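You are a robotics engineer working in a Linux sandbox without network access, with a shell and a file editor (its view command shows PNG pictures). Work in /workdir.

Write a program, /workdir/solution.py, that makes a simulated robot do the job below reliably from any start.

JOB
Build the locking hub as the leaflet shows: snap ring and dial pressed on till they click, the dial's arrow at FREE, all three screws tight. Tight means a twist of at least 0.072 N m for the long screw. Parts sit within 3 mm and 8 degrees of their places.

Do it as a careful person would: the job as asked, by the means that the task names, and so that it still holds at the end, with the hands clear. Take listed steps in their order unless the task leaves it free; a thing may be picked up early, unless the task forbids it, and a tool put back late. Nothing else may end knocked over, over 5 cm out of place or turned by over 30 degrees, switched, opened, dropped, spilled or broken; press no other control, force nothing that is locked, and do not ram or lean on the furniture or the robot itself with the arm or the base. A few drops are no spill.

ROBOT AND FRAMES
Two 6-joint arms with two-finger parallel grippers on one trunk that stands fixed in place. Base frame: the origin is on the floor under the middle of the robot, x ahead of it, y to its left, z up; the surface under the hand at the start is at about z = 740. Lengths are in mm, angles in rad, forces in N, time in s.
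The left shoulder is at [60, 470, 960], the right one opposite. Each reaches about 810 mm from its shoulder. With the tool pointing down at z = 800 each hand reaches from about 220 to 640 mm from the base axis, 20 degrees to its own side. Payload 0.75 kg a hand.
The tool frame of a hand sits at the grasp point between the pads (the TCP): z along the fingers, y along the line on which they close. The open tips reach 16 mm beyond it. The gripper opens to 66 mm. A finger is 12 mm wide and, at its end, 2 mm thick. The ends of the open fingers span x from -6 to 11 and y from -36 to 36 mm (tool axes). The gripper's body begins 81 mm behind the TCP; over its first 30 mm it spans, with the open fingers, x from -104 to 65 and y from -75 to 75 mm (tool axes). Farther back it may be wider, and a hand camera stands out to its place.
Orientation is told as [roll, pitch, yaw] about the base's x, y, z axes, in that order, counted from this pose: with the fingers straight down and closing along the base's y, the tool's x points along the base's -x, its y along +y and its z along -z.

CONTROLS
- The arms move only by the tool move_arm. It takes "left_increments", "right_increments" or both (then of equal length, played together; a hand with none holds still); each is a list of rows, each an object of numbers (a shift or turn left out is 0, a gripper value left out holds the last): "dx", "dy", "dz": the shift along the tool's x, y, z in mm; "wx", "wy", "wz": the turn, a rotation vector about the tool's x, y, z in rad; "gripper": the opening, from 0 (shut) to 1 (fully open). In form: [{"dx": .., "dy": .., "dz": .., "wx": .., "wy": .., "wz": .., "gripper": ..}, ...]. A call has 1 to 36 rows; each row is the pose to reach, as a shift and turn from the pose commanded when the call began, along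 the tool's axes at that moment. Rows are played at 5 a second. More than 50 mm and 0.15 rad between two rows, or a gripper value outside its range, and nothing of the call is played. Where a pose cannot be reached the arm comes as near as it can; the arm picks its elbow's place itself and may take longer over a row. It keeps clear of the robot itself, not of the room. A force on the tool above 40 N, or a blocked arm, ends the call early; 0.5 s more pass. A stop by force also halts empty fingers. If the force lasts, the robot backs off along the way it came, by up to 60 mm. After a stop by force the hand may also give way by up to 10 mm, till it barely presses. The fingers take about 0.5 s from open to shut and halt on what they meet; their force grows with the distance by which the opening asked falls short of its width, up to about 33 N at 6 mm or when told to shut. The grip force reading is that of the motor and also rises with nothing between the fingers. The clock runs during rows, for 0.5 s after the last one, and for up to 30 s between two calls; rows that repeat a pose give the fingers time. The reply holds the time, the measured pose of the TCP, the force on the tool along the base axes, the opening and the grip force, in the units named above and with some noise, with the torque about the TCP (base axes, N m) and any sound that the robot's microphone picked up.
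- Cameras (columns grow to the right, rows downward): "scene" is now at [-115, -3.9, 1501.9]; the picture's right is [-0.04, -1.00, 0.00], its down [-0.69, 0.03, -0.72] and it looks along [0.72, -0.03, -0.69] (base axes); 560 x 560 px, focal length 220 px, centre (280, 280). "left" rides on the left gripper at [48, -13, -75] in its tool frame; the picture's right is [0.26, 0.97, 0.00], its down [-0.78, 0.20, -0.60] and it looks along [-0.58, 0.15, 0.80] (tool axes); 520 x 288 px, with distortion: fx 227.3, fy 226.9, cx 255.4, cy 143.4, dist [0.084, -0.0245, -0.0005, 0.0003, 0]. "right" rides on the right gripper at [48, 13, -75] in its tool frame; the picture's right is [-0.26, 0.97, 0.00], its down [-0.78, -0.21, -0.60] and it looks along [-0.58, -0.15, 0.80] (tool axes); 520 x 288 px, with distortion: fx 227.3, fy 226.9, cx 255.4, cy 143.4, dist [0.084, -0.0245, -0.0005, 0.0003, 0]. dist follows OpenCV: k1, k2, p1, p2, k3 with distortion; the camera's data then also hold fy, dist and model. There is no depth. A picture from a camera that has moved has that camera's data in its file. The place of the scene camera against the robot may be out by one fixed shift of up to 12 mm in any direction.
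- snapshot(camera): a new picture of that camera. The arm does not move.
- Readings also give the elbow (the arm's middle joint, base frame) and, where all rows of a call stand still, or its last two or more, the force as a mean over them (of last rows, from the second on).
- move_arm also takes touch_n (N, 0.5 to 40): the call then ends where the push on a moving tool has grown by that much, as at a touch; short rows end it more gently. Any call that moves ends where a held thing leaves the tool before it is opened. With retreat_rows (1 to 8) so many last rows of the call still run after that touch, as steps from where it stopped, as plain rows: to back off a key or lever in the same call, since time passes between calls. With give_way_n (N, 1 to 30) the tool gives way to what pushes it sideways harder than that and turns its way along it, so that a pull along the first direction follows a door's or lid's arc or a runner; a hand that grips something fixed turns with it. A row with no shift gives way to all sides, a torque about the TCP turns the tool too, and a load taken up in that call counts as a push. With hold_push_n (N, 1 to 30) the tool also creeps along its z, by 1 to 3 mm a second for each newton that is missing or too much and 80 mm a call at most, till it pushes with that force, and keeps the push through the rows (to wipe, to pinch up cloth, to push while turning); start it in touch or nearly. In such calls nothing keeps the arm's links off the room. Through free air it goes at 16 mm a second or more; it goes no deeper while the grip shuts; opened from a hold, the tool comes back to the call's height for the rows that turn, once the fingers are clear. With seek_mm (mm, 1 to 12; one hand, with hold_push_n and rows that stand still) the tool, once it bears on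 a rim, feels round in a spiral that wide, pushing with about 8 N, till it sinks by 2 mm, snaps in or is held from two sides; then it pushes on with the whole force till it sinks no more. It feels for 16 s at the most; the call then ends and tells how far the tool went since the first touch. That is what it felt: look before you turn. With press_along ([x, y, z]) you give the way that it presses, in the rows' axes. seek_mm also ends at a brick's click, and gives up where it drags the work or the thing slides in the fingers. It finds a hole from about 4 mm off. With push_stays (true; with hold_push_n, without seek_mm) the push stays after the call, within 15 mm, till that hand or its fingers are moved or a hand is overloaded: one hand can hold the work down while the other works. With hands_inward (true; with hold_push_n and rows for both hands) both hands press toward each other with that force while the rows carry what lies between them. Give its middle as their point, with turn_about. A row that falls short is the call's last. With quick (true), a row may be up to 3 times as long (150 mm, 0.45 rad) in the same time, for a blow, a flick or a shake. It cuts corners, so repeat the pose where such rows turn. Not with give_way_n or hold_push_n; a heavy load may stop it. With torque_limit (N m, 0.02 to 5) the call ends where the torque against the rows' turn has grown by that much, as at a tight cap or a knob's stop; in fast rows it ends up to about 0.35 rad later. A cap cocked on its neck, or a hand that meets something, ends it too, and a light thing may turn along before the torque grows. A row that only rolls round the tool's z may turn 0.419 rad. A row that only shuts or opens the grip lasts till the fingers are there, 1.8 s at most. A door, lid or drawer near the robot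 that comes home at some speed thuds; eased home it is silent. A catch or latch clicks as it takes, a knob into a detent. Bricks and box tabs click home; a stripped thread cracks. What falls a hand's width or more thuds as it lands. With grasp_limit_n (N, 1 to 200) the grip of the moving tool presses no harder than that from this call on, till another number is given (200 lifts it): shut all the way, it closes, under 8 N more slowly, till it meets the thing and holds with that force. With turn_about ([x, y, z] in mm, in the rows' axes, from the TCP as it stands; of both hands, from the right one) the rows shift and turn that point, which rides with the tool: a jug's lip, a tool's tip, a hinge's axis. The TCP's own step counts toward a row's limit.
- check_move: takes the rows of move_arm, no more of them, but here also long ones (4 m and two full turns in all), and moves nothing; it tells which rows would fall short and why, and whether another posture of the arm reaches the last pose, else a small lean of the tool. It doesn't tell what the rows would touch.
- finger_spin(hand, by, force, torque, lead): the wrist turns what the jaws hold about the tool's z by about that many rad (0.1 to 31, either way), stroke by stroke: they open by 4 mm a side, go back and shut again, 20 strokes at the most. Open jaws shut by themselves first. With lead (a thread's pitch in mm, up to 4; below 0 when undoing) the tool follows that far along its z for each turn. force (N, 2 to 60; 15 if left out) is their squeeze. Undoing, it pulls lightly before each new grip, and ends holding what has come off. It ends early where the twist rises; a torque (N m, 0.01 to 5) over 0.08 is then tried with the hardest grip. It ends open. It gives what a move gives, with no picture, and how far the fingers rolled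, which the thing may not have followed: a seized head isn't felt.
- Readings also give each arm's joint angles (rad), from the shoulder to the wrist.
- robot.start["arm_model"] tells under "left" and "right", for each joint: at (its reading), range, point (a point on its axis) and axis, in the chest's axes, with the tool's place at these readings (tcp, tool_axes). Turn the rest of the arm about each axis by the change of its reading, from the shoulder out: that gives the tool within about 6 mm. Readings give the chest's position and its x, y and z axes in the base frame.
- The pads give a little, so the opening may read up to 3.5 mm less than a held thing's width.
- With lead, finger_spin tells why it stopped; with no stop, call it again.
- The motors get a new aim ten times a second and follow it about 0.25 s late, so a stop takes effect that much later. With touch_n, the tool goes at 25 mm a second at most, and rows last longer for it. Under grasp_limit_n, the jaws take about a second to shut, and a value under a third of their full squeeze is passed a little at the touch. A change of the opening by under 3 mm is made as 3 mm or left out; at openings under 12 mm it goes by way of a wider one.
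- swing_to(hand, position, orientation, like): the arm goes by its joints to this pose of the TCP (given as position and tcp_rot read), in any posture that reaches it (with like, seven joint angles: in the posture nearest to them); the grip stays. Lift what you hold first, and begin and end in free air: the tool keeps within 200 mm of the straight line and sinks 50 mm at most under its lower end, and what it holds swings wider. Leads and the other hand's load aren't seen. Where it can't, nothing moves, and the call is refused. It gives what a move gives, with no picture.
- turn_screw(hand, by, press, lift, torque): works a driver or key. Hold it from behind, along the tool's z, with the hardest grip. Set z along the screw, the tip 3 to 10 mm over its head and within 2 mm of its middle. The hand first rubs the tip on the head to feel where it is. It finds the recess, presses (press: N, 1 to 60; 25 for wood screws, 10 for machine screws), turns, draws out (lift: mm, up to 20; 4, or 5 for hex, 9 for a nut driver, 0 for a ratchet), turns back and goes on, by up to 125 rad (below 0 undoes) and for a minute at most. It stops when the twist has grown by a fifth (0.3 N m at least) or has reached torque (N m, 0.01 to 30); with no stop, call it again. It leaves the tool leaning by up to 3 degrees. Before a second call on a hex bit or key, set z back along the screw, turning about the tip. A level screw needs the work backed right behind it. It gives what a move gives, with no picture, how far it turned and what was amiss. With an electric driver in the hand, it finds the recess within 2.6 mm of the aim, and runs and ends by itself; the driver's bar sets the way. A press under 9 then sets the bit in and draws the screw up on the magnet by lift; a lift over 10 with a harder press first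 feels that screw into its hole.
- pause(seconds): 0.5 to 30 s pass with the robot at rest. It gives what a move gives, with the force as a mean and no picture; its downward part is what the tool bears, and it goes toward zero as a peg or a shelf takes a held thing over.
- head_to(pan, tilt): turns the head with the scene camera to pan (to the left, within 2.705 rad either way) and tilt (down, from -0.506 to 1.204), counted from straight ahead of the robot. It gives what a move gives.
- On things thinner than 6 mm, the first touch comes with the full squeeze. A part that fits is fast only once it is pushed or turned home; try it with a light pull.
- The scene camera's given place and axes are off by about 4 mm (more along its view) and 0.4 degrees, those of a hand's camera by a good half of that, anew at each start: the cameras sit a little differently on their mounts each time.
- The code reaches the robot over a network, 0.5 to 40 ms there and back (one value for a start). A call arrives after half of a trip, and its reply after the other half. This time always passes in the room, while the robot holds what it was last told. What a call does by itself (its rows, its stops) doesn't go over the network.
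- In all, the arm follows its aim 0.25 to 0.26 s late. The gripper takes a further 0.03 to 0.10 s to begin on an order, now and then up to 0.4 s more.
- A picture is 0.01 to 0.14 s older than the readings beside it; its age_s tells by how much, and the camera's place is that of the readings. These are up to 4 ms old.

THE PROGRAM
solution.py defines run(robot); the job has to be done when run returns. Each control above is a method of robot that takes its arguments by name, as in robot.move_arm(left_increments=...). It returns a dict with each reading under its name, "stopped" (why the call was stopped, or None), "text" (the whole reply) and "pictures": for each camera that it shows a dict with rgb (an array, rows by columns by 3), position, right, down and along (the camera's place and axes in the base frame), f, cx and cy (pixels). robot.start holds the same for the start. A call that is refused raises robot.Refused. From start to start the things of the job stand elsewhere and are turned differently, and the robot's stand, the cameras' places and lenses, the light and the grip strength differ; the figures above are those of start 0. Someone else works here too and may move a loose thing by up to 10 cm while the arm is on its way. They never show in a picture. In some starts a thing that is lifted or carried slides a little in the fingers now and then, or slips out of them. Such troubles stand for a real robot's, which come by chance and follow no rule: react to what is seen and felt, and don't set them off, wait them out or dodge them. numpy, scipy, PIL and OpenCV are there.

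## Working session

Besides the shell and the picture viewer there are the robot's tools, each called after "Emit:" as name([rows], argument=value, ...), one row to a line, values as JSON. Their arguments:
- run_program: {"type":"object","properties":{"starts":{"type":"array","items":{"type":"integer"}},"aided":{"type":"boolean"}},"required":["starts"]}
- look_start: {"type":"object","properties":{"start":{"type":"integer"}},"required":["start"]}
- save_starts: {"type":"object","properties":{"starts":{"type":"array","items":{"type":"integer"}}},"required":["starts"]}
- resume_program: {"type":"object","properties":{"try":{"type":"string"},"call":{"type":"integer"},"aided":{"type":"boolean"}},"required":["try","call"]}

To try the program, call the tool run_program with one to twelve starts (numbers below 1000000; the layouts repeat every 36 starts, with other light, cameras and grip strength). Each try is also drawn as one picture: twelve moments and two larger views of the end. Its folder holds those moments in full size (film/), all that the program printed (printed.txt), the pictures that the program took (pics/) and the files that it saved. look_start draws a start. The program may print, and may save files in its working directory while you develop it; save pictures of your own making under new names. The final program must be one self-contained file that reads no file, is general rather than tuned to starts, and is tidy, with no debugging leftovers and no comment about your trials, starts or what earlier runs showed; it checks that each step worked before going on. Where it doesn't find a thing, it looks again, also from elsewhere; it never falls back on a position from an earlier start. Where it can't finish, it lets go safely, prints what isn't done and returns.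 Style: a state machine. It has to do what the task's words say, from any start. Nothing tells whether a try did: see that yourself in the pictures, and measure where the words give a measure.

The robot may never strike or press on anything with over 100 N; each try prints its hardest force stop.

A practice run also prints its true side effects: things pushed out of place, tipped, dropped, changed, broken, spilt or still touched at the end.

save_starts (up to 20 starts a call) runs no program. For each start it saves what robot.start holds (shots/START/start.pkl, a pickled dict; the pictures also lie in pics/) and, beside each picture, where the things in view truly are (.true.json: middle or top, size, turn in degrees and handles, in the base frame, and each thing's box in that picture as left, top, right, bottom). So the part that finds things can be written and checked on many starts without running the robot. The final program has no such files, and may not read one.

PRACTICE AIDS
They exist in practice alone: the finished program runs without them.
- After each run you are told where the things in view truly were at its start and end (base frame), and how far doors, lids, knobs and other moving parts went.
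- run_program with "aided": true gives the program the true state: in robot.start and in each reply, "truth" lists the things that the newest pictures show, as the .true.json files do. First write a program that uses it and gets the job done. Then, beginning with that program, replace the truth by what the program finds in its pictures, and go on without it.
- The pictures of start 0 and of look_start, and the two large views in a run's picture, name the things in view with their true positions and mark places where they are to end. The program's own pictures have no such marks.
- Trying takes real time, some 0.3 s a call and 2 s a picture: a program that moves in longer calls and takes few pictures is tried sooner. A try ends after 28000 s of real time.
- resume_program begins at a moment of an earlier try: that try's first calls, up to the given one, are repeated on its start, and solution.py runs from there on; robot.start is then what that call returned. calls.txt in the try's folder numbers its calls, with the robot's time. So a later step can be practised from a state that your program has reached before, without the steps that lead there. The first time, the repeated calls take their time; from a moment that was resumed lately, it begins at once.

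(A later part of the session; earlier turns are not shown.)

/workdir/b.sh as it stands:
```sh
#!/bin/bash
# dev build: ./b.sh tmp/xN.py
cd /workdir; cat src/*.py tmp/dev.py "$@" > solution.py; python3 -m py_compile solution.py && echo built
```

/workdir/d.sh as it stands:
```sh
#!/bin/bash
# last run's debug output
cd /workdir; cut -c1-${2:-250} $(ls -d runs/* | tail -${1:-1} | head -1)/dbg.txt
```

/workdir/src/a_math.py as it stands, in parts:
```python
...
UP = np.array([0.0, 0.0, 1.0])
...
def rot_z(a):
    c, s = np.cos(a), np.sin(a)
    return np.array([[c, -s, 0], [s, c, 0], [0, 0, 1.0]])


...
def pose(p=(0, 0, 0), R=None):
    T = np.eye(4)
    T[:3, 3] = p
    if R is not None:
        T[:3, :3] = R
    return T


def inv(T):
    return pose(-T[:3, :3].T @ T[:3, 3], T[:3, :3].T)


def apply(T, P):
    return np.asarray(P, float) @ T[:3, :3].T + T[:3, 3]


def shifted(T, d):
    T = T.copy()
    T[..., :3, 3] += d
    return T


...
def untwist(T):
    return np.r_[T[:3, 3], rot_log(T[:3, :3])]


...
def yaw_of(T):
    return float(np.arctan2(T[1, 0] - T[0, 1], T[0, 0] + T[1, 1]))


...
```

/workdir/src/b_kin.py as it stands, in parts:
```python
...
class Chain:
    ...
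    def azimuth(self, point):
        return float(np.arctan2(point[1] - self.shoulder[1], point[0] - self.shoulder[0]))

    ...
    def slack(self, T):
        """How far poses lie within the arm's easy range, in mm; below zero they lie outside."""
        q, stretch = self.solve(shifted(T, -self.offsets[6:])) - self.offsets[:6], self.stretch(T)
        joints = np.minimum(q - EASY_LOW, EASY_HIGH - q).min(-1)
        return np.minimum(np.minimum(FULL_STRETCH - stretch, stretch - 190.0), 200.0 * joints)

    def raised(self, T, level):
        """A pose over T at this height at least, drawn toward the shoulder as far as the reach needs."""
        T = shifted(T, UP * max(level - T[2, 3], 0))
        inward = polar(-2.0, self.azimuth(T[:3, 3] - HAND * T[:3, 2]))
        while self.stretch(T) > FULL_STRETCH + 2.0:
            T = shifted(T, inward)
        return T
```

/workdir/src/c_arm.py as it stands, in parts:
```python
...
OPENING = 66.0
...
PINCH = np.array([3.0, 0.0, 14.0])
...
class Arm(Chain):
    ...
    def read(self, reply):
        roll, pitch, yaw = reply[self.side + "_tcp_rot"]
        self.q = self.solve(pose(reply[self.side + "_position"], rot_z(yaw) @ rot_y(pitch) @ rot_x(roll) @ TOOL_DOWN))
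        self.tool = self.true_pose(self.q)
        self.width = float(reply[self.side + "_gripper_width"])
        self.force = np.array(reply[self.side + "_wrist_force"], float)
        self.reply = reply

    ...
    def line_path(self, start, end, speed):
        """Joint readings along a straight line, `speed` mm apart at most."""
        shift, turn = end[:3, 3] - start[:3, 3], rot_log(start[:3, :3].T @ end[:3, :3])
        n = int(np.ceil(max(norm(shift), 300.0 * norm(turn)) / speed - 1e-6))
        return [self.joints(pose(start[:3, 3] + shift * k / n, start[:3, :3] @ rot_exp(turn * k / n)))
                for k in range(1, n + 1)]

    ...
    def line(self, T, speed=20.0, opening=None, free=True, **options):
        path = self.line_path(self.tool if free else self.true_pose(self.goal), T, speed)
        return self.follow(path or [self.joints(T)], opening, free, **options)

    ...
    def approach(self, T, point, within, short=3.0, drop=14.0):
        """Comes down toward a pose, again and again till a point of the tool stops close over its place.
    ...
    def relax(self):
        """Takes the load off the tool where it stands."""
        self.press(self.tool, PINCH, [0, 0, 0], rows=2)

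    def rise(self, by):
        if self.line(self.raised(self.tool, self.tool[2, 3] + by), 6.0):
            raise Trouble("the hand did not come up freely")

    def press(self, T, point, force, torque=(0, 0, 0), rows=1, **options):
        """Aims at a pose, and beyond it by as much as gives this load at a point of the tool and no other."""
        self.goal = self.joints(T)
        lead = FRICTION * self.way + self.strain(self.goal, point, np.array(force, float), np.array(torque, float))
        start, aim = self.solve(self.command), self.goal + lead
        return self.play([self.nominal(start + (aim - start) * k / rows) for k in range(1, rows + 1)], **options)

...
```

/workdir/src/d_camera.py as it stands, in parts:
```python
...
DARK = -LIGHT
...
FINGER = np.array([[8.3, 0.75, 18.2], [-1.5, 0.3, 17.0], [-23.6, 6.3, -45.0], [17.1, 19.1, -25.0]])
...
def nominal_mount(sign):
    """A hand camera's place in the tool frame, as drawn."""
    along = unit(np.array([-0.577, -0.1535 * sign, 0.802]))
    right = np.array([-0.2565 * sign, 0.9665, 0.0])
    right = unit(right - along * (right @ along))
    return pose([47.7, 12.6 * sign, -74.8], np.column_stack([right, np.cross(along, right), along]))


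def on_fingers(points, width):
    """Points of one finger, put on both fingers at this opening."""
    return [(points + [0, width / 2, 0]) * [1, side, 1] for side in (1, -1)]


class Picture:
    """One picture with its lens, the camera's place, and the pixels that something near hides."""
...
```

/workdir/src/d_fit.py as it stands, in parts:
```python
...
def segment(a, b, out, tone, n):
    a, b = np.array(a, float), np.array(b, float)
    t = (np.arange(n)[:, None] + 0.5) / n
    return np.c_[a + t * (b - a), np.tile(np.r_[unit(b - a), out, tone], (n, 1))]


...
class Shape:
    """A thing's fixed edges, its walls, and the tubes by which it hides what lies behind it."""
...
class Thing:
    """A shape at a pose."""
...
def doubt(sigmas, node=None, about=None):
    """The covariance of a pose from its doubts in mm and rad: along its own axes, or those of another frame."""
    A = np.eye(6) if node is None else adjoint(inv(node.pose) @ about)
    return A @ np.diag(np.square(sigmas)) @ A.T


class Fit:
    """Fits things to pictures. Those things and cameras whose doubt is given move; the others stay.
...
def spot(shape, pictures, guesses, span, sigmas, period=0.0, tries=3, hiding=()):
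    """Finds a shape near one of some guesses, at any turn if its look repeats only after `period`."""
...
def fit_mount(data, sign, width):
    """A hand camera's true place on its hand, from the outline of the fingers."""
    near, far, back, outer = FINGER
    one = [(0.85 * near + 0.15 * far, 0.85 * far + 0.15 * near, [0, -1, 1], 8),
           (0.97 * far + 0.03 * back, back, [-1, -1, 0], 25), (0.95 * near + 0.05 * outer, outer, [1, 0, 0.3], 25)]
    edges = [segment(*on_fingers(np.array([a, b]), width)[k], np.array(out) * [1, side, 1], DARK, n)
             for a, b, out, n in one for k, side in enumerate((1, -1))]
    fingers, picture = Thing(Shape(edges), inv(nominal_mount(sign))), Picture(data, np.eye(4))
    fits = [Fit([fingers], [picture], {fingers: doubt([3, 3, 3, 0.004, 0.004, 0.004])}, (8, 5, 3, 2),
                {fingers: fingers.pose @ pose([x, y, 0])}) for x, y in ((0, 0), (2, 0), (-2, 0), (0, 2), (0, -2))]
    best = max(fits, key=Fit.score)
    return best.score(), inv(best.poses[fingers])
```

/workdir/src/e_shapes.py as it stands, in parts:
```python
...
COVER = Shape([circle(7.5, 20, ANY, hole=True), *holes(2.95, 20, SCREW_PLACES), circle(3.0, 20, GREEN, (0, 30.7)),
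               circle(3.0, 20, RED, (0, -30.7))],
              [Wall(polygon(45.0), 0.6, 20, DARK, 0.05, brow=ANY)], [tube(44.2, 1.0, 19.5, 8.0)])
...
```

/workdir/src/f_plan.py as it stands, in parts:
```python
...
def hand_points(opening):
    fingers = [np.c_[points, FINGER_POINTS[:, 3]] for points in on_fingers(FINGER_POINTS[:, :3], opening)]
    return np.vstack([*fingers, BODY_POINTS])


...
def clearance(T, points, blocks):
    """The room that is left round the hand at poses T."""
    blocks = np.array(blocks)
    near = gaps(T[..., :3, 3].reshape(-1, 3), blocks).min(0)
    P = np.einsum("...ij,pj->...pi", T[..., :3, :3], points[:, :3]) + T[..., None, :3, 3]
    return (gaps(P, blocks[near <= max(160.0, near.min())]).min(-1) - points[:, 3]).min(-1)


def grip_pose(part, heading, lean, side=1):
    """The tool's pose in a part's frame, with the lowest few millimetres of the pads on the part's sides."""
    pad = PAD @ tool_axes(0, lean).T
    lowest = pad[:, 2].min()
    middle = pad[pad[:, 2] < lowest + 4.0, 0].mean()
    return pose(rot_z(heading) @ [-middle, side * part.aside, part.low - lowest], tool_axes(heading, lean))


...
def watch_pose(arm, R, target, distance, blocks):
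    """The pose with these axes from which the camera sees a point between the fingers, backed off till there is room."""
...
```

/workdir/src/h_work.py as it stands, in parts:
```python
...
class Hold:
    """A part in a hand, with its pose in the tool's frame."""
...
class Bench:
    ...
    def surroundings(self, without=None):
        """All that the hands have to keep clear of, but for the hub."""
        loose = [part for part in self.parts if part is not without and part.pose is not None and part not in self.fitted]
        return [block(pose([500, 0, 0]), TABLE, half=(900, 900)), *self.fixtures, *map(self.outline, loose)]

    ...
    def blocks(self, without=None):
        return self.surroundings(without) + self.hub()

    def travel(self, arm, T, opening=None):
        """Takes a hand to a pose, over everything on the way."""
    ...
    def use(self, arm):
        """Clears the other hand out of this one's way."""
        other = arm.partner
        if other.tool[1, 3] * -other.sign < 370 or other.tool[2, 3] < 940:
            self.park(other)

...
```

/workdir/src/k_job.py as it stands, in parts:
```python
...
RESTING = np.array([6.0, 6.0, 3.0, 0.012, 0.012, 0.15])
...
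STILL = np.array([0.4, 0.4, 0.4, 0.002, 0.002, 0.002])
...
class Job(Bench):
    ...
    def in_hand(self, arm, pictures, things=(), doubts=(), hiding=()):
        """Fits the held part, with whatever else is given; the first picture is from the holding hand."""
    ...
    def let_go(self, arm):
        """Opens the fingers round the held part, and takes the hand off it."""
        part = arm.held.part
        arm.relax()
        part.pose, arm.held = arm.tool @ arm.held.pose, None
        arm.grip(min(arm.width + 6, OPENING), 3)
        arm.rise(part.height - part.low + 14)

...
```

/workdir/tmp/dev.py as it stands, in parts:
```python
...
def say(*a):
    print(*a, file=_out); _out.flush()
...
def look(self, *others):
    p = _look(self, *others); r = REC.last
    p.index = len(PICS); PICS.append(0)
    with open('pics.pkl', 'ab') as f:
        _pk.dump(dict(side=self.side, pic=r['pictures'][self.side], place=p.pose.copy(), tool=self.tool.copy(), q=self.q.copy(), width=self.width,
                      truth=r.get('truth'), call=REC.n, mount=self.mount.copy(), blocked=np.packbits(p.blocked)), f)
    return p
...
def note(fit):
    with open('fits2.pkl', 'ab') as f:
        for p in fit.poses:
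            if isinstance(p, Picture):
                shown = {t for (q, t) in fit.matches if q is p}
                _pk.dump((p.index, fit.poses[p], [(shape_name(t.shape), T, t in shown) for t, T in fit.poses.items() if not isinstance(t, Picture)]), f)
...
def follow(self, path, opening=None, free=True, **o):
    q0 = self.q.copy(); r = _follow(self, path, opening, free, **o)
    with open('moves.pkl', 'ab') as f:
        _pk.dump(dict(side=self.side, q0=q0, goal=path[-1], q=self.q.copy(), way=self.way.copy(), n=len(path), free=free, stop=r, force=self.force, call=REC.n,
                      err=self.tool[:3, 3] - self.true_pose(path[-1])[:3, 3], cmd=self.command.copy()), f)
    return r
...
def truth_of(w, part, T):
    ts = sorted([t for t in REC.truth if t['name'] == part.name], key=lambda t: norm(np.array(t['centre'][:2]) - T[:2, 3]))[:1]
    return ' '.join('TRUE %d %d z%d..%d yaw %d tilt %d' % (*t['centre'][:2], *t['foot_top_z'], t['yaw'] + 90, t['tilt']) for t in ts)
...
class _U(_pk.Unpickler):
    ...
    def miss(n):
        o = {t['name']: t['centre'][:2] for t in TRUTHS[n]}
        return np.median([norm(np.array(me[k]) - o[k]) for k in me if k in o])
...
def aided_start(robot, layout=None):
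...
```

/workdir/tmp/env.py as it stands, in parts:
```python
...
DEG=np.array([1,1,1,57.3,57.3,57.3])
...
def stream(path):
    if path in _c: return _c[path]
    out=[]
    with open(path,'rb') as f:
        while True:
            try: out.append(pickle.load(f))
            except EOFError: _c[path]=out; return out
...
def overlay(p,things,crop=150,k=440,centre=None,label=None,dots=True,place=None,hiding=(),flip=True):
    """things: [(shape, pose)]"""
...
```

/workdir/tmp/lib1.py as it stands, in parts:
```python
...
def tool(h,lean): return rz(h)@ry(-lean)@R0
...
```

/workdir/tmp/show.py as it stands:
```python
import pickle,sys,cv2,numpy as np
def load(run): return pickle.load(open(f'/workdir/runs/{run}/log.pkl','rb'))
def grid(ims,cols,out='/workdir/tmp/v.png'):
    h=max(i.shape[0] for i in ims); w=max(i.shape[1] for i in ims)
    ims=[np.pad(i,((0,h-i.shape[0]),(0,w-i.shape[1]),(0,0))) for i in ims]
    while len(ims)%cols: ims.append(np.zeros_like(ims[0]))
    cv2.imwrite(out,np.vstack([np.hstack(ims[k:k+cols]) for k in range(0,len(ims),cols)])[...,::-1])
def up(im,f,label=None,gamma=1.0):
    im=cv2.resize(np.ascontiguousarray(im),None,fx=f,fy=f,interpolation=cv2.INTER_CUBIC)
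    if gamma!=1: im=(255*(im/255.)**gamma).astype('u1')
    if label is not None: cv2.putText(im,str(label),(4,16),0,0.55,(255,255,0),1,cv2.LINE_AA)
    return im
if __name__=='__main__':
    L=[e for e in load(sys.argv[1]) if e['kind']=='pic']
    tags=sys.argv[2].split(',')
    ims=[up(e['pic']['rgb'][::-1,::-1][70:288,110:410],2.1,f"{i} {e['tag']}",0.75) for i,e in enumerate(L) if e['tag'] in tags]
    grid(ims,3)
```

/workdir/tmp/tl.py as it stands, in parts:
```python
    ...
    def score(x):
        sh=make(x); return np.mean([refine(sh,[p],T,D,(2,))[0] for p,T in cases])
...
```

Emit:
run_program(starts=[1,3], aided=true)

```text
start 1: the program crashed; ended at 115 s after 67 calls; force stops 0; side effects: hub cover is still touched; picture: runs/034_start1/film.png
truly, at the start (base frame, mm): dowel pin middle [433.0, 255.0, 744.0], turned -178.0 degrees; dowel pin middle [436.0, 504.0, 753.0], turned 111.0 degrees; bronze thrust washer middle [320.0, 378.0, 766.0], turned -89.0 degrees; drive gear middle [278.0, 482.0, 756.0], turned 124.0 degrees; return spring middle [487.0, 460.0, 753.0], turned 73.0 degrees; hub body middle [346.0, 5.0, 757.0], turned -169.0 degrees; clutch ring middle [303.0, -130.0, 747.0], turned 70.0 degrees; nylon cam middle [373.0, -269.0, 753.0], turned 86.0 degrees; hub cover middle [500.0, -16.0, 750.0], turned 90.0 degrees; long screw middle [538.0, 214.0, 784.0], turned -94.0 degrees; long screw middle [535.0, 174.0, 784.0], turned -94.0 degrees; hub dial middle [577.0, -116.0, 752.0], turned 77.0 degrees; gear board middle [355.0, 368.0, 753.0], turned -89.0 degrees; long screw holder middle [538.0, 214.0, 766.0], turned -94.0 degrees; stubby screwdriver middle [658.0, -155.0, 794.0], turned -109.0 degrees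; screwdriver holder middle [657.0, -151.0, 760.0], turned -102.0 degrees
truly, at the end (base frame, mm): dowel pin middle [433.0, 255.0, 744.0], turned -178.0 degrees; bronze thrust washer middle [320.0, 378.0, 766.0], turned -89.0 degrees; drive gear middle [278.0, 482.0, 756.0], turned 124.0 degrees; return spring middle [487.0, 460.0, 753.0], turned 73.0 degrees; hub body middle [445.0, 136.0, 787.0], turned -90.0 degrees; clutch ring middle [303.0, -130.0, 747.0], turned 70.0 degrees; nylon cam middle [373.0, -269.0, 753.0], turned 86.0 degrees; hub cover middle [503.0, -15.0, 750.0], turned 89.0 degrees; snap ring middle [316.0, 308.0, 767.0], turned -89.0 degrees; long screw middle [542.0, 254.0, 784.0], turned -94.0 degrees; long screw middle [538.0, 214.0, 784.0], turned -94.0 degrees; long screw middle [535.0, 174.0, 784.0], turned -94.0 degrees; hub dial middle [577.0, -116.0, 752.0], turned 77.0 degrees; screwdriver holder middle [657.0, -151.0, 760.0], turned -102.0 degrees; gear board middle [355.0, 368.0, 753.0], turned -89.0 degrees; long screw holder middle [538.0, 214.0, 766.0], turned -94.0 degrees
Traceback (most recent call last):
  File "solution.py", line 1540, in run
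    drive(w,w.choose)
    ~~~~~^^^^^^^^^^^^
  File "solution.py", line 1470, in drive
    try: state = state()
                 ~~~~~^^
  File "solution.py", line 1262, in pick
    raise Trouble("the fingers missed the " + part.name)
<run_path>.Trouble: the fingers missed the hub cover

start 3: the program crashed; ended at 134 s after 77 calls; force stops 0; side effects: none; picture: runs/034_start3/film.png
truly, at the start (base frame, mm): dowel pin middle [574.0, 271.0, 753.0], turned 44.0 degrees; bronze thrust washer middle [405.0, 168.0, 766.0], turned -84.0 degrees; drive gear middle [452.0, 366.0, 750.0], turned -138.0 degrees; return spring middle [330.0, -8.0, 753.0], turned 2.0 degrees; hub body middle [341.0, -113.0, 757.0], turned 13.0 degrees; clutch ring middle [423.0, -403.0, 747.0], turned -84.0 degrees; nylon cam middle [466.0, -228.0, 753.0], turned -14.0 degrees; hub cover middle [589.0, -146.0, 750.0], turned -107.0 degrees; snap ring middle [407.0, 98.0, 767.0], turned -84.0 degrees; long screw middle [632.0, 231.0, 784.0], turned -84.0 degrees; long screw middle [637.0, 191.0, 784.0], turned -84.0 degrees; long screw middle [641.0, 152.0, 784.0], turned -84.0 degrees; hub dial middle [651.0, -344.0, 752.0], turned 173.0 degrees; gear board middle [441.0, 162.0, 753.0], turned -84.0 degrees; stubby screwdriver middle [598.0, -251.0, 794.0], turned -99.0 degrees; screwdriver holder middle [597.0, -246.0, 760.0], turned -93.0 degrees
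truly, at the end (base frame, mm): bronze thrust washer middle [405.0, 168.0, 766.0], turned -84.0 degrees; drive gear middle [452.0, 366.0, 750.0], turned -138.0 degrees; return spring middle [330.0, -8.0, 753.0], turned 2.0 degrees; hub body middle [496.0, -17.0, 787.0], turned -90.0 degrees; clutch ring middle [423.0, -403.0, 747.0], turned -84.0 degrees; nylon cam middle [466.0, -228.0, 753.0], turned -14.0 degrees; hub cover middle [592.0, -152.0, 750.0], turned -108.0 degrees; snap ring middle [407.0, 98.0, 767.0], turned -84.0 degrees; hub dial middle [651.0, -344.0, 752.0], turned 173.0 degrees; stubby screwdriver middle [598.0, -251.0, 794.0], turned -99.0 degrees; screwdriver holder middle [597.0, -246.0, 760.0], turned -93.0 degrees; hub leaflet middle [812.0, -56.0, 873.0], turned -85.0 degrees; gear board middle [441.0, 162.0, 753.0], turned -84.0 degrees; long screw holder middle [637.0, 191.0, 766.0], turned -84.0 degrees
Traceback (most recent call last):
  File "solution.py", line 1540, in run
    drive(w,w.choose)
    ~~~~~^^^^^^^^^^^^
  File "solution.py", line 1470, in drive
    try: state = state()
                 ~~~~~^^
  File "solution.py", line 1245, in pick
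    raise Trouble("the %s is not where it was" % part.name)
<run_path>.Trouble: the hub cover is not where it was
```

```bash
cd /workdir; for k in 2 1; do ./d.sh $k 200 | grep -v "calibrated\|  hub " ; done
```

```text
layout 1
mount 0.98
mount 0.7
== c0 call 24 t 51 real 58
PLAN hub body left worth 2.30 lean 0.00 heading 30 turn 0 None
  first pic 10 score 0.81 [-7.2 -3.6  0.9 -0.3 -0.2 -0.1] TRUE 346 5 z740..774 yaw -79 tilt 0
  second pic 11 score [0.81 0.8 ] [ 0.1  0.2  0.2 -0.2 -0.2 -0.1] [341.39  11.31 741.06]
   approach 0 [0.79 0.71 0.01]
  miss [0.26 0.13 0.57]
  width 15.0 force 33.0
  hand pics [12] part [0.68] hub [] w 15.0 slid [ 0.4 -0.3  0.8 -0.1 -1.  -0.1]
== h0 call 35 t 66 real 78
  post right [ 64.15   0.8    0.75 225.  ]
  hand pics [14, 15] part [0.59 0.55] hub [0.83 0.76] w 15.0 slid [-0.2  0.1  0.1  0.2 -0.5  0.5]
    off [-2.2 -1.5 26.7 -0.  -0.5  0.5] cams [-0.   0.  -0.8  0.  -0.  -0.1] [ 0.2  0.4  0.5 -0.  -0.   0. ] TRUE 443 133 z795..831 yaw 1 tilt 1
   approach 1 [ 0.01 -0.35 -0.69]
    stroke [-0.58  1.5  -4.37]
  hand pics [16, 17] part [0.61 0.61] hub [0.86 0.76] w 15.0 slid [-0.2  0.1  0.3  0.3  0.3  0.1]
    off [ 0.7  1.4 10.6  0.9  0.   0.1] cams [ 0.5 -0.2 -0.3  0.2  0.1 -0. ] [-0.1  0.2 -0.2 -0.  -0.  -0. ] TRUE 446 136 z779..815 yaw 0 tilt 1
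    push 0 [0.16 0.28 5.04] F [ 0.  0. -1.] w 15.0 
    push 0 [-0.01  0.42  2.14] F [2. 0. 0.] w 15.0 
== i0 call 48 t 86 real 116
  inspect pics [18, 19] part [0.75 0.61] hub [0.86 0.72] off [ 0.6  0.4  0.5  0.2 -0.1 -0.4] TRUE 445 136 z770..804 yaw 0 tilt 0
== n0 call 55 t 93 real 126
== c1 call 55 t 93 real 126
PLAN hub cover right worth 1.91 lean 0.42 heading -130 turn 130 [300.  90.]
  first pic 20 score 0.87 [ 1.2 -1.3  1.2 -0.3  0.2  0.8] TRUE 500 -16 z740..760 yaw 180 tilt 0
  second pic 21 score [0.85 0.79] [ 1.2 -0.6  0.   0.1 -0.2  0.2] [497.64 -14.05 741.2 ]
   approach 2 [0.5  0.34 1.02]
  miss [0.56 1.82 6.33]
  width 0.0 force 25.8
TROUBLE the fingers missed the hub cover
layout 3
mount 0.99
mount 0.99
== c0 call 24 t 49 real 54
PLAN hub body right worth 2.26 lean 0.28 heading 70 turn 0 None
  first pic 10 score 0.74 [-7.3 -0.9  0.9 -0.  -0.  -0.2] TRUE 341 -113 z740..774 yaw 103 tilt 0
  second pic 11 score [0.74 0.75] [-0.4  0.4  0.3  0.1 -0.   0.1] [ 343.27 -120.35  741.19]
   approach 0 [-0.07  0.98  0.36]
  miss [-1.    1.17  0.16]
  width 14.7 force 32.6
  hand pics [12] part [0.73] hub [] w 14.7 slid [-0.2  0.8  0.4  0.2  0.3  1.2]
== h0 call 35 t 66 real 74
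  post left [ 48.91  -0.4    0.75 250.  ]
  hand pics [14, 15] part [0.77 0.59] hub [0.72 0.78] w 14.7 slid [ 0.1  0.1 -0.1 -0.   0.   0. ]
    off [-0.  -0.8 25.5 -0.3  0.7  0.2] cams [ 0.1  0.7 -0.2  0.1  0.4  0.2] [ 0.6 -0.2  0.6  0.  -0.1 -0. ] TRUE 495 -16 z794..829 yaw 0 tilt 1
   approach 5 [-0.53  1.23 -0.62]
    stroke [ 0.61 -0.05 -4.43]
  hand pics [16, 17] part [0.74 0.66] hub [0.71 0.79] w 14.7 slid [-0.2  0.1  0.1  0.2  0.1  0.1]
    off [ 0.3  0.2 10.9  0.4  0.4  0.4] cams [ 0.  -0.3  0.2  0.1  0.1  0. ] [-0.4  0.2 -0.4 -0.1 -0.   0. ] TRUE 496 -15 z780..814 yaw 0 tilt 0
    push 0 [-0.46 -1.53  3.31] F [-2. -1. -1.] w 14.7 
== i0 call 51 t 94 real 118
  inspect pics [18, 19] part [0.8  0.64] hub [0.83 0.76] off [ 0.7 -1.7  0.4 -0.  -0.  -0.2] TRUE 496 -17 z770..804 yaw 0 tilt 0
== n0 call 58 t 101 real 127
== c1 call 58 t 101 real 127
PLAN hub cover right worth 2.24 lean 0.35 heading 50 turn 0 None
  first pic 20 score 0.87 [ 4.3 -5.4 -0.3  0.1 -0.  -0.1] TRUE 589 -146 z740..760 yaw -17 tilt 0
  second pic 21 score [0.85 0.83] [-0.6  0.2  1.1 -0.2  0.2 -0.2] [ 590.99 -152.02  740.83]
   approach 2 [ 0.4  -0.55  0.49]
  miss [-0.1   0.35  0.26]
  width 36.2 force 33.6
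  [71] STOPPED: stopped in row 4 (right hand): the held thing left the tool; the commanded pose is now the measured one
TROUBLE the hand did not come up freely
{'name': 'hub cover', 'centre': [592.0, -152.0, 750.0], 'size': [90.0, 90.0, 20.0], 'yaw': -108.0, 'tilt': 0, 'foot_top_z': [740.0, 760.0]}
PLAN hub cover right worth 2.24 lean 0.35 heading 10 turn 0 None
  first pic 22 score 0.09 [-10.4  -1.2  -0.9   0.   -0.   -0.4] TRUE 592 -152 z740..760 yaw -18 tilt 0
TROUBLE the hub cover is not where it was
```

```bash
cd /workdir && grep -l handle shots/*/pics/*.true.json | head -3; cat runs/034_start1/printed.txt | tail -3 | cut -c1-300; python3 - <<'E'
exec(open('/workdir/tmp/env.py').read())
ims=[]
for run,idx in (('034_start1',[20,21]),('034_start3',[20,21])):
    P=stream('/workdir/runs/'+run+'/pics.pkl'); F=stream('/workdir/runs/'+run+'/fits2.pkl')
    for i in idx:
        f=[f for f in F if f[0]==i][-1]; T=f[2][0][1]; p=Picture(P[i]['pic'],f[1])
        p.rgb=255*(p.rgb/255)**.6
        ims.append(overlay(p,[],230,660,apply(T,[0,0,15]),i))
grid(ims,2)
E
```

```text
shots/1/pics/000_left.true.json
shots/1/pics/000_right.true.json
shots/1/pics/000_scene.true.json
  File "solution.py", line 1262, in pick
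    raise Trouble("the fingers missed the " + part.name)
<run_path>.Trouble: the fingers missed the hub cover
```

View /workdir/tmp/v.png

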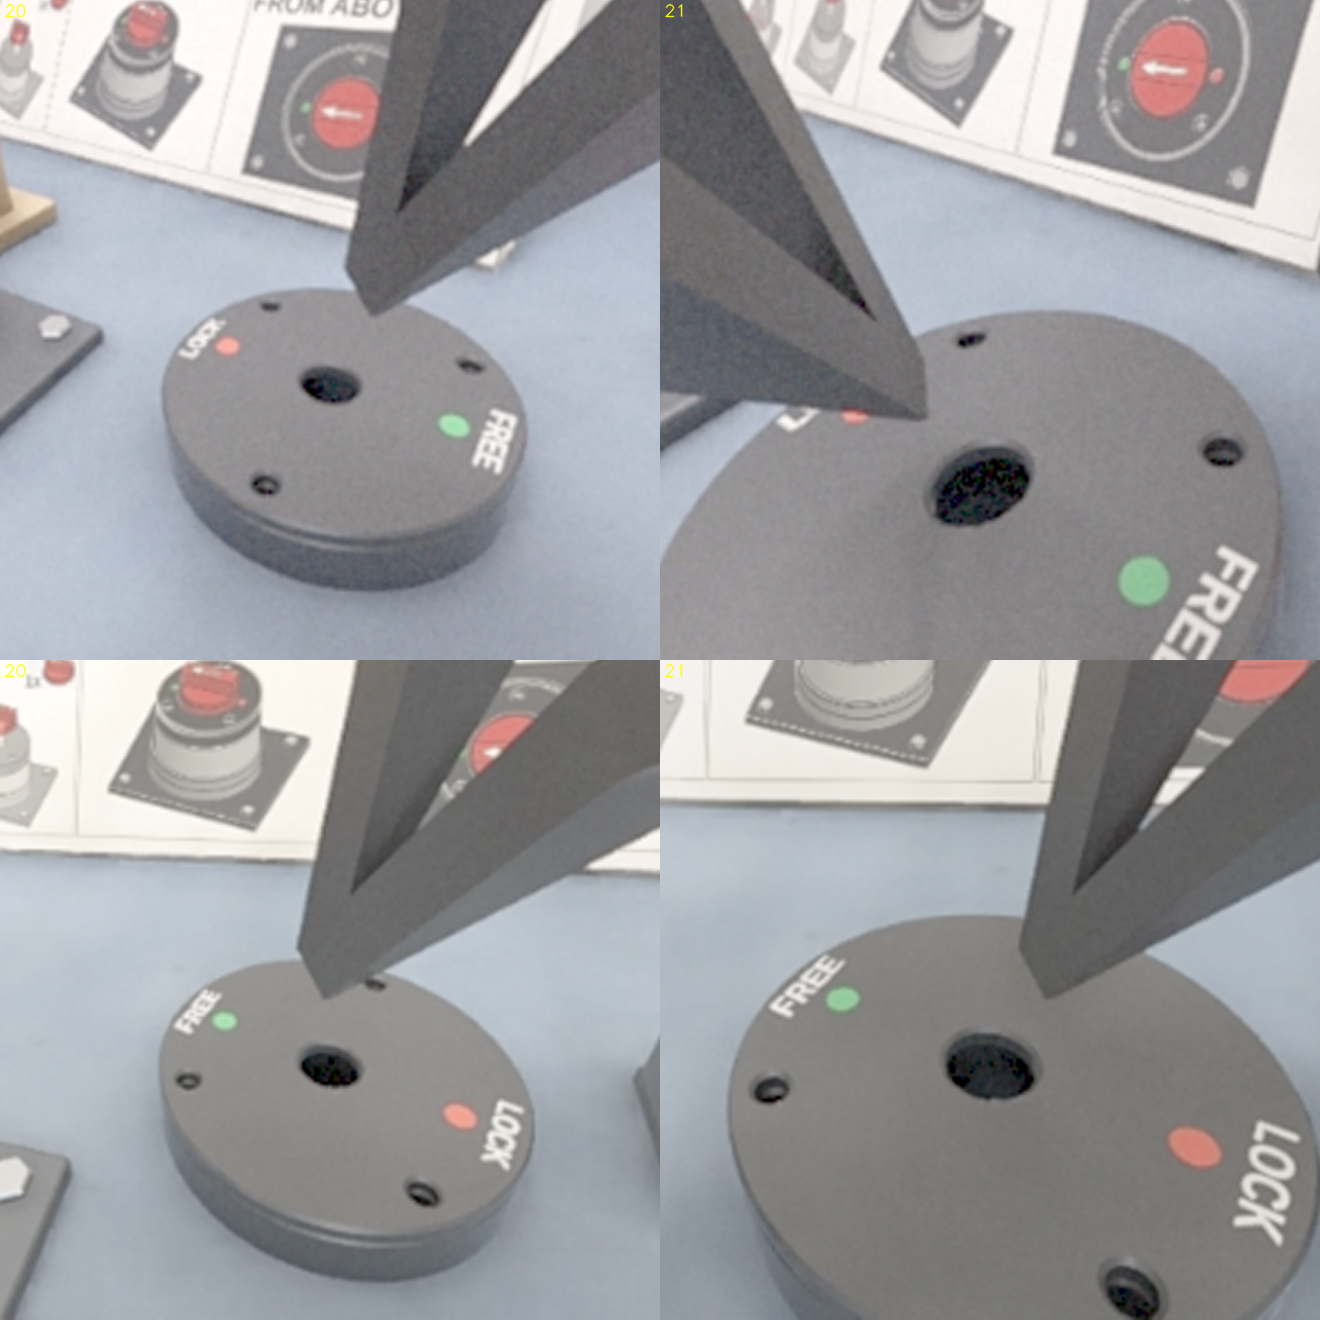

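```bash
cd /workdir && python3 -c "
import json
d=json.load(open('shots/1/pics/000_scene.true.json'))
for t in (d if isinstance(d,list) else d['things']):
    if 'handle' in json.dumps(t) or t['name'] in ('hub cover','nylon cam','hub dial','long screw','stubby screwdriver'): print(t)
if isinstance(d,dict): print({k:v for k,v in d.items() if k!='things'})
"
```

```text
{'name': 'nylon cam', 'centre': [373.0, -269.0, 753.0], 'size': [54.0, 54.0, 26.0], 'yaw': 86.0, 'tilt': 0, 'foot_top_z': [740.0, 766.0], 'box': [377, 325, 393, 339]}
{'name': 'hub cover', 'centre': [500.0, -16.0, 750.0], 'size': [90.0, 90.0, 20.0], 'yaw': 90.0, 'tilt': 0, 'foot_top_z': [740.0, 760.0], 'box': [309, 285, 331, 304]}
{'name': 'long screw', 'centre': [538.0, 214.0, 784.0], 'size': [9.0, 9.0, 64.0], 'yaw': -94.0, 'tilt': 0, 'foot_top_z': [752.0, 816.0]}
{'name': 'long screw', 'centre': [535.0, 174.0, 784.0], 'size': [9.0, 9.0, 64.0], 'yaw': -94.0, 'tilt': 0, 'foot_top_z': [752.0, 816.0]}
{'name': 'hub dial', 'centre': [577.0, -116.0, 752.0], 'size': [53.0, 53.0, 25.0], 'yaw': 77.0, 'tilt': 0, 'foot_top_z': [740.0, 765.0], 'box': [338, 280, 350, 291]}
{'name': 'stubby screwdriver', 'centre': [658.0, -155.0, 794.0], 'size': [95.0, 36.0, 33.0], 'yaw': -109.0, 'tilt': 84, 'foot_top_z': [745.0, 843.0], 'handles': [[659.0, -152.0, 820.0]]}
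{'time_s': 0.0}
```

```bash
cd /workdir && python3 - <<'E'
exec(open('/workdir/tmp/env.py').read())
P=stream('/workdir/runs/034_start1/pics.pkl')
print('used',untwist(inv(nominal_mount(1))@P[5]['mount'])*DEG)
for i in (5,6,7,8,9,20,21):
    e=P[i]; t=time.time(); s,m=fit_mount(e['pic'],1.0,e['width']); print(i,e['side'],e['width'],round(s,2),untwist(inv(nominal_mount(1))@m)*DEG,round(time.time()-t,2))
E
```

```text
used [ 0.52 -4.37  2.83  0.06 -0.    0.08]
5 right 66.0 0.69 [ 0.44 -4.43  2.91  0.06  0.    0.  ] 0.08
6 right 66.0 0.68 [ 0.41 -4.39  2.86  0.07  0.01 -0.01] 0.07
7 right 66.0 0.66 [ 0.5  -4.55  3.14  0.04  0.01  0.07] 0.07
8 right 66.0 0.67 [ 0.46 -4.5   3.    0.03 -0.   -0.  ] 0.07
9 right 66.0 0.7 [ 0.52 -4.33  2.89  0.08 -0.02  0.04] 0.08
20 right 66.0 0.71 [ 0.49 -4.32  2.78  0.05 -0.02  0.04] 0.08
21 right 66.0 0.68 [ 0.53 -4.51  3.13  0.04 -0.01  0.05] 0.06
```

```bash
cd /workdir && cat > tmp/t.py <<'E'
exec(open('/workdir/tmp/env.py').read())
def fm(data, sign, width, starts, rot=0.004):
    near, far, back, outer = FINGER
    one = [(0.85 * near + 0.15 * far, 0.85 * far + 0.15 * near, [0, -1, 1], 8),
           (0.97 * far + 0.03 * back, back, [-1, -1, 0], 25), (0.95 * near + 0.05 * outer, outer, [1, 0, 0.3], 25)]
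    edges = [segment(*on_fingers(np.array([a, b]), width)[k], np.array(out) * [1, side, 1], DARK, n)
             for a, b, out, n in one for k, side in enumerate((1, -1))]
    fingers, picture = Thing(Shape(edges), inv(nominal_mount(sign))), Picture(data, np.eye(4))
    fits = [Fit([fingers], [picture], {fingers: doubt([3, 3, 3, rot, rot, rot])}, (8, 5, 3, 2),
                {fingers: fingers.pose @ pose(s)}) for s in starts]
    best = max(fits, key=Fit.score)
    return best.score(), inv(best.poses[fingers]), fingers.shape, picture
starts=[(x,y,z) for x in (-3,0,3) for y in (-4,0,4) for z in (-3,0,3)]
for n in list(range(20))+list(range(36,56)):
    st=pickle.load(open('/workdir/shots/%d/start.pkl'%n,'rb')); o=[]
    for side,sg in (('left',-1.),('right',1.)):
        s,m=fit_mount(st['pictures'][side],sg,66.0); s2,m2,sh,p=fm(st['pictures'][side],sg,66.0,starts)
        if s<0.9 or s2>s+0.02: print(n,side,round(s,2),untwist(inv(nominal_mount(sg))@m)*DEG,round(s2,2),untwist(inv(nominal_mount(sg))@m2)*DEG)
        if n==1 and side=='right': grid([overlay(p,[(sh,inv(m2))],288,760,np.array([x,0,90.]),flip=False) for x in (-30,30)],2)
E
python3 tmp/t.py
```

```text
1 right 0.7 [ 0.52 -4.37  2.83  0.06 -0.    0.08] 0.98 [ 2.41 -3.29 -3.61  0.12 -0.    0.2 ]
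```

```bash
cd /workdir && python3 - <<'E'
p='src/d_fit.py'; s=open(p).read()
s=s.replace('''{fingers: fingers.pose @ pose([x, y, 0])}) for x, y in ((0, 0), (2, 0), (-2, 0), (0, 2), (0, -2))]''','''{fingers: fingers.pose @ pose(3.5 * (np.array(shift) - 1))}) for shift in np.ndindex(3, 3, 3)]''')
open(p,'w').write(s)
E
cat > tmp/x15.py <<'E'
def run(robot):
    w=aided_start(robot); part=[p for p in w.parts if p.shape is COVER][0]; w.part=part
    arm=w.arms[1]; w.use(arm); part.low=13; part.aside=25.0; part.opening=46.5
    for lean,squeeze,push in [(0.3,200,8),(0.42,200,8),(0.54,200,8),(0.66,200,8),(0.3,15,8),(0.54,15,8),(0.42,200,16),(0.66,200,16),(0.42,200,3),(0.54,200,3)]:
        part.pose=pose(part.pose[:3,3],rot_z(yaw_of(part.pose)))
        h=arm.azimuth(part.pose[:3,3])-yaw_of(part.pose)
        cands=[grip_pose(part,h+d,lean,s) for d in (-0.5,-0.25,0,0.25,0.5) for s in (1,-1)]
        grip=max(cands,key=lambda g:min(arm.slack(shifted(part.pose@g,UP*40)),20)+min(clearance(part.pose@g,hand_points(46),w.surroundings(part)),10))
        T=part.pose@grip; top=apply(part.pose,[0,0,16])
        w.travel(arm,watch_pose(arm,T[:3,:3],top,180,w.blocks()),OPENING); first=arm.look()
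        score,found=spot(COVER,[first],[part.pose],25,RESTING); part.pose=found
        w.travel(arm,shifted(part.pose@grip,UP*22)); second=arm.look()
        fit=Fit([part],[first,second],{part:doubt(RESTING*[0.5,0.5,1,1,1,0.6]),first:doubt(STILL,first,part.pose)},(6,4,2)); note(fit); part.pose=fit.poses[part]
        T=part.pose@grip; Rt=np.column_stack([np.cross(T[:3,1],UP),T[:3,1],UP]); arm.grip(part.opening,1)
        say('LEAN',lean,squeeze,push,'slack',round(float(arm.slack(T))),'score %.2f %.2f'%(score,fit.score()),part.pose[:3,3])
        way=arm.approach(T,PINCH,0.8,8.0,18.0); arm.follow([way(h) for h in (6,4,2,0)],free=False); m0=arm.miss(T,PINCH)@Rt
        arm.press(shifted(T,UP*(arm.miss(T,PINCH)[2]-1)),PINCH,-UP*push,rows=2); m1=arm.miss(T,PINCH)@Rt
        arm.grip(0,2,grasp_limit_n=squeeze); m2=arm.miss(T,PINCH)@Rt; w1=arm.width; arm.look()
        arm.relax(); m3=arm.miss(T,PINCH)@Rt; w2=arm.width
        held=inv(arm.tool)@part.pose; T1=arm.tool.copy()
        stop=arm.line(arm.raised(T1,T1[2,3]+35),6.0); w3=arm.width
        say('   ',m0,m1,m2,m3,'widths',w1,w2,w3,stop)
        if not stop:
            arm.held=Hold(part,held,arm.width); w.in_hand(arm,[arm.look()]); T2=arm.tool.copy()
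            for k in range(2):
                stop=stop or arm.follow(arm.line_path(T2,shifted(T2,[-40,-30,10]),25)+arm.line_path(shifted(T2,[-40,-30,10]),T2,25))
            if not stop:
                w.in_hand(arm,[arm.look()]); say('   ',truth_of(w,part,T1))
                arm.line(shifted(T1,UP*8),6.0); arm.line(shifted(T1,UP*-1),3.0,free=False); w.let_go(arm); continue
        arm.held=None; arm.grip(46,1); arm.rise(30); arm.look(); part.pose=part.pose if part.pose is not None else T1@held
E
./b.sh tmp/x15.py
```

```text
built
```

Emit:
run_program(starts=[1,3], aided=true)

```text
start 1: the program ran to its end; ended at 325 s after 238 calls; force stops 0; side effects: none; picture: runs/035_start1/film.png
truly, at the start (base frame, mm): dowel pin middle [433.0, 255.0, 744.0], turned -178.0 degrees; dowel pin middle [436.0, 504.0, 753.0], turned 111.0 degrees; bronze thrust washer middle [320.0, 378.0, 766.0], turned -89.0 degrees; drive gear middle [278.0, 482.0, 756.0], turned 124.0 degrees; return spring middle [487.0, 460.0, 753.0], turned 73.0 degrees; hub body middle [346.0, 5.0, 757.0], turned -169.0 degrees; clutch ring middle [303.0, -130.0, 747.0], turned 70.0 degrees; nylon cam middle [373.0, -269.0, 753.0], turned 86.0 degrees; hub cover middle [500.0, -16.0, 750.0], turned 90.0 degrees; long screw middle [538.0, 214.0, 784.0], turned -94.0 degrees; long screw middle [535.0, 174.0, 784.0], turned -94.0 degrees; hub dial middle [577.0, -116.0, 752.0], turned 77.0 degrees; gear board middle [355.0, 368.0, 753.0], turned -89.0 degrees; long screw holder middle [538.0, 214.0, 766.0], turned -94.0 degrees; stubby screwdriver middle [658.0, -155.0, 794.0], turned -109.0 degrees; screwdriver holder middle [657.0, -151.0, 760.0], turned -102.0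 degrees
truly, at the end (base frame, mm): dowel pin middle [433.0, 255.0, 744.0], turned -178.0 degrees; bronze thrust washer middle [320.0, 378.0, 766.0], turned -89.0 degrees; drive gear middle [278.0, 482.0, 756.0], turned 124.0 degrees; return spring middle [487.0, 460.0, 753.0], turned 73.0 degrees; hub body middle [346.0, 5.0, 757.0], turned -169.0 degrees; clutch ring middle [303.0, -130.0, 747.0], turned 70.0 degrees; nylon cam middle [373.0, -269.0, 753.0], turned 86.0 degrees; hub cover middle [520.0, -15.0, 750.0], turned 76.0 degrees; long screw middle [535.0, 174.0, 784.0], turned -94.0 degrees; hub dial middle [577.0, -116.0, 752.0], turned 77.0 degrees; long screw holder middle [538.0, 214.0, 766.0], turned -94.0 degrees; stubby screwdriver middle [658.0, -155.0, 794.0], turned -109.0 degrees; screwdriver holder middle [657.0, -151.0, 760.0], turned -102.0 degrees; gear board middle [355.0, 368.0, 753.0], turned -89.0 degrees; hub leaflet middle [717.0, 162.0, 873.0], turned -96.0 degrees

start 3: the program ran to its end; ended at 310 s after 228 calls; force stops 0; side effects: none; picture: runs/035_start3/film.png
truly, at the start (base frame, mm): dowel pin middle [574.0, 271.0, 753.0], turned 44.0 degrees; bronze thrust washer middle [405.0, 168.0, 766.0], turned -84.0 degrees; drive gear middle [452.0, 366.0, 750.0], turned -138.0 degrees; return spring middle [330.0, -8.0, 753.0], turned 2.0 degrees; hub body middle [341.0, -113.0, 757.0], turned 13.0 degrees; clutch ring middle [423.0, -403.0, 747.0], turned -84.0 degrees; nylon cam middle [466.0, -228.0, 753.0], turned -14.0 degrees; hub cover middle [589.0, -146.0, 750.0], turned -107.0 degrees; snap ring middle [407.0, 98.0, 767.0], turned -84.0 degrees; long screw middle [632.0, 231.0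, 784.0], turned -84.0 degrees; long screw middle [637.0, 191.0, 784.0], turned -84.0 degrees; long screw middle [641.0, 152.0, 784.0], turned -84.0 degrees; hub dial middle [651.0, -344.0, 752.0], turned 173.0 degrees; gear board middle [441.0, 162.0, 753.0], turned -84.0 degrees; stubby screwdriver middle [598.0, -251.0, 794.0], turned -99.0 degrees; screwdriver holder middle [597.0, -246.0, 760.0], turned -93.0 degrees
truly, at the end (base frame, mm): bronze thrust washer middle [405.0, 168.0, 766.0], turned -84.0 degrees; drive gear middle [452.0, 366.0, 750.0], turned -138.0 degrees; return spring middle [330.0, -8.0, 753.0], turned 2.0 degrees; hub body middle [341.0, -113.0, 757.0], turned 13.0 degrees; clutch ring middle [423.0, -403.0, 747.0], turned -84.0 degrees; nylon cam middle [466.0, -228.0, 753.0], turned -14.0 degrees; hub cover middle [584.0, -185.0, 750.0], turned -114.0 degrees; snap ring middle [407.0, 98.0, 767.0], turned -84.0 degrees; long screw middle [641.0, 152.0, 784.0], turned -84.0 degrees; hub dial middle [651.0, -344.0, 752.0], turned 173.0 degrees; stubby screwdriver middle [593.0, -258.0, 794.0], turned -73.0 degrees; screwdriver holder middle [592.0, -255.0, 760.0], turned -78.0 degrees; hub leaflet middle [812.0, -56.0, 873.0], turned -85.0 degrees; long screw holder middle [637.0, 191.0, 766.0], turned -84.0 degrees; gear board middle [441.0, 162.0, 753.0], turned -84.0 degrees
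```

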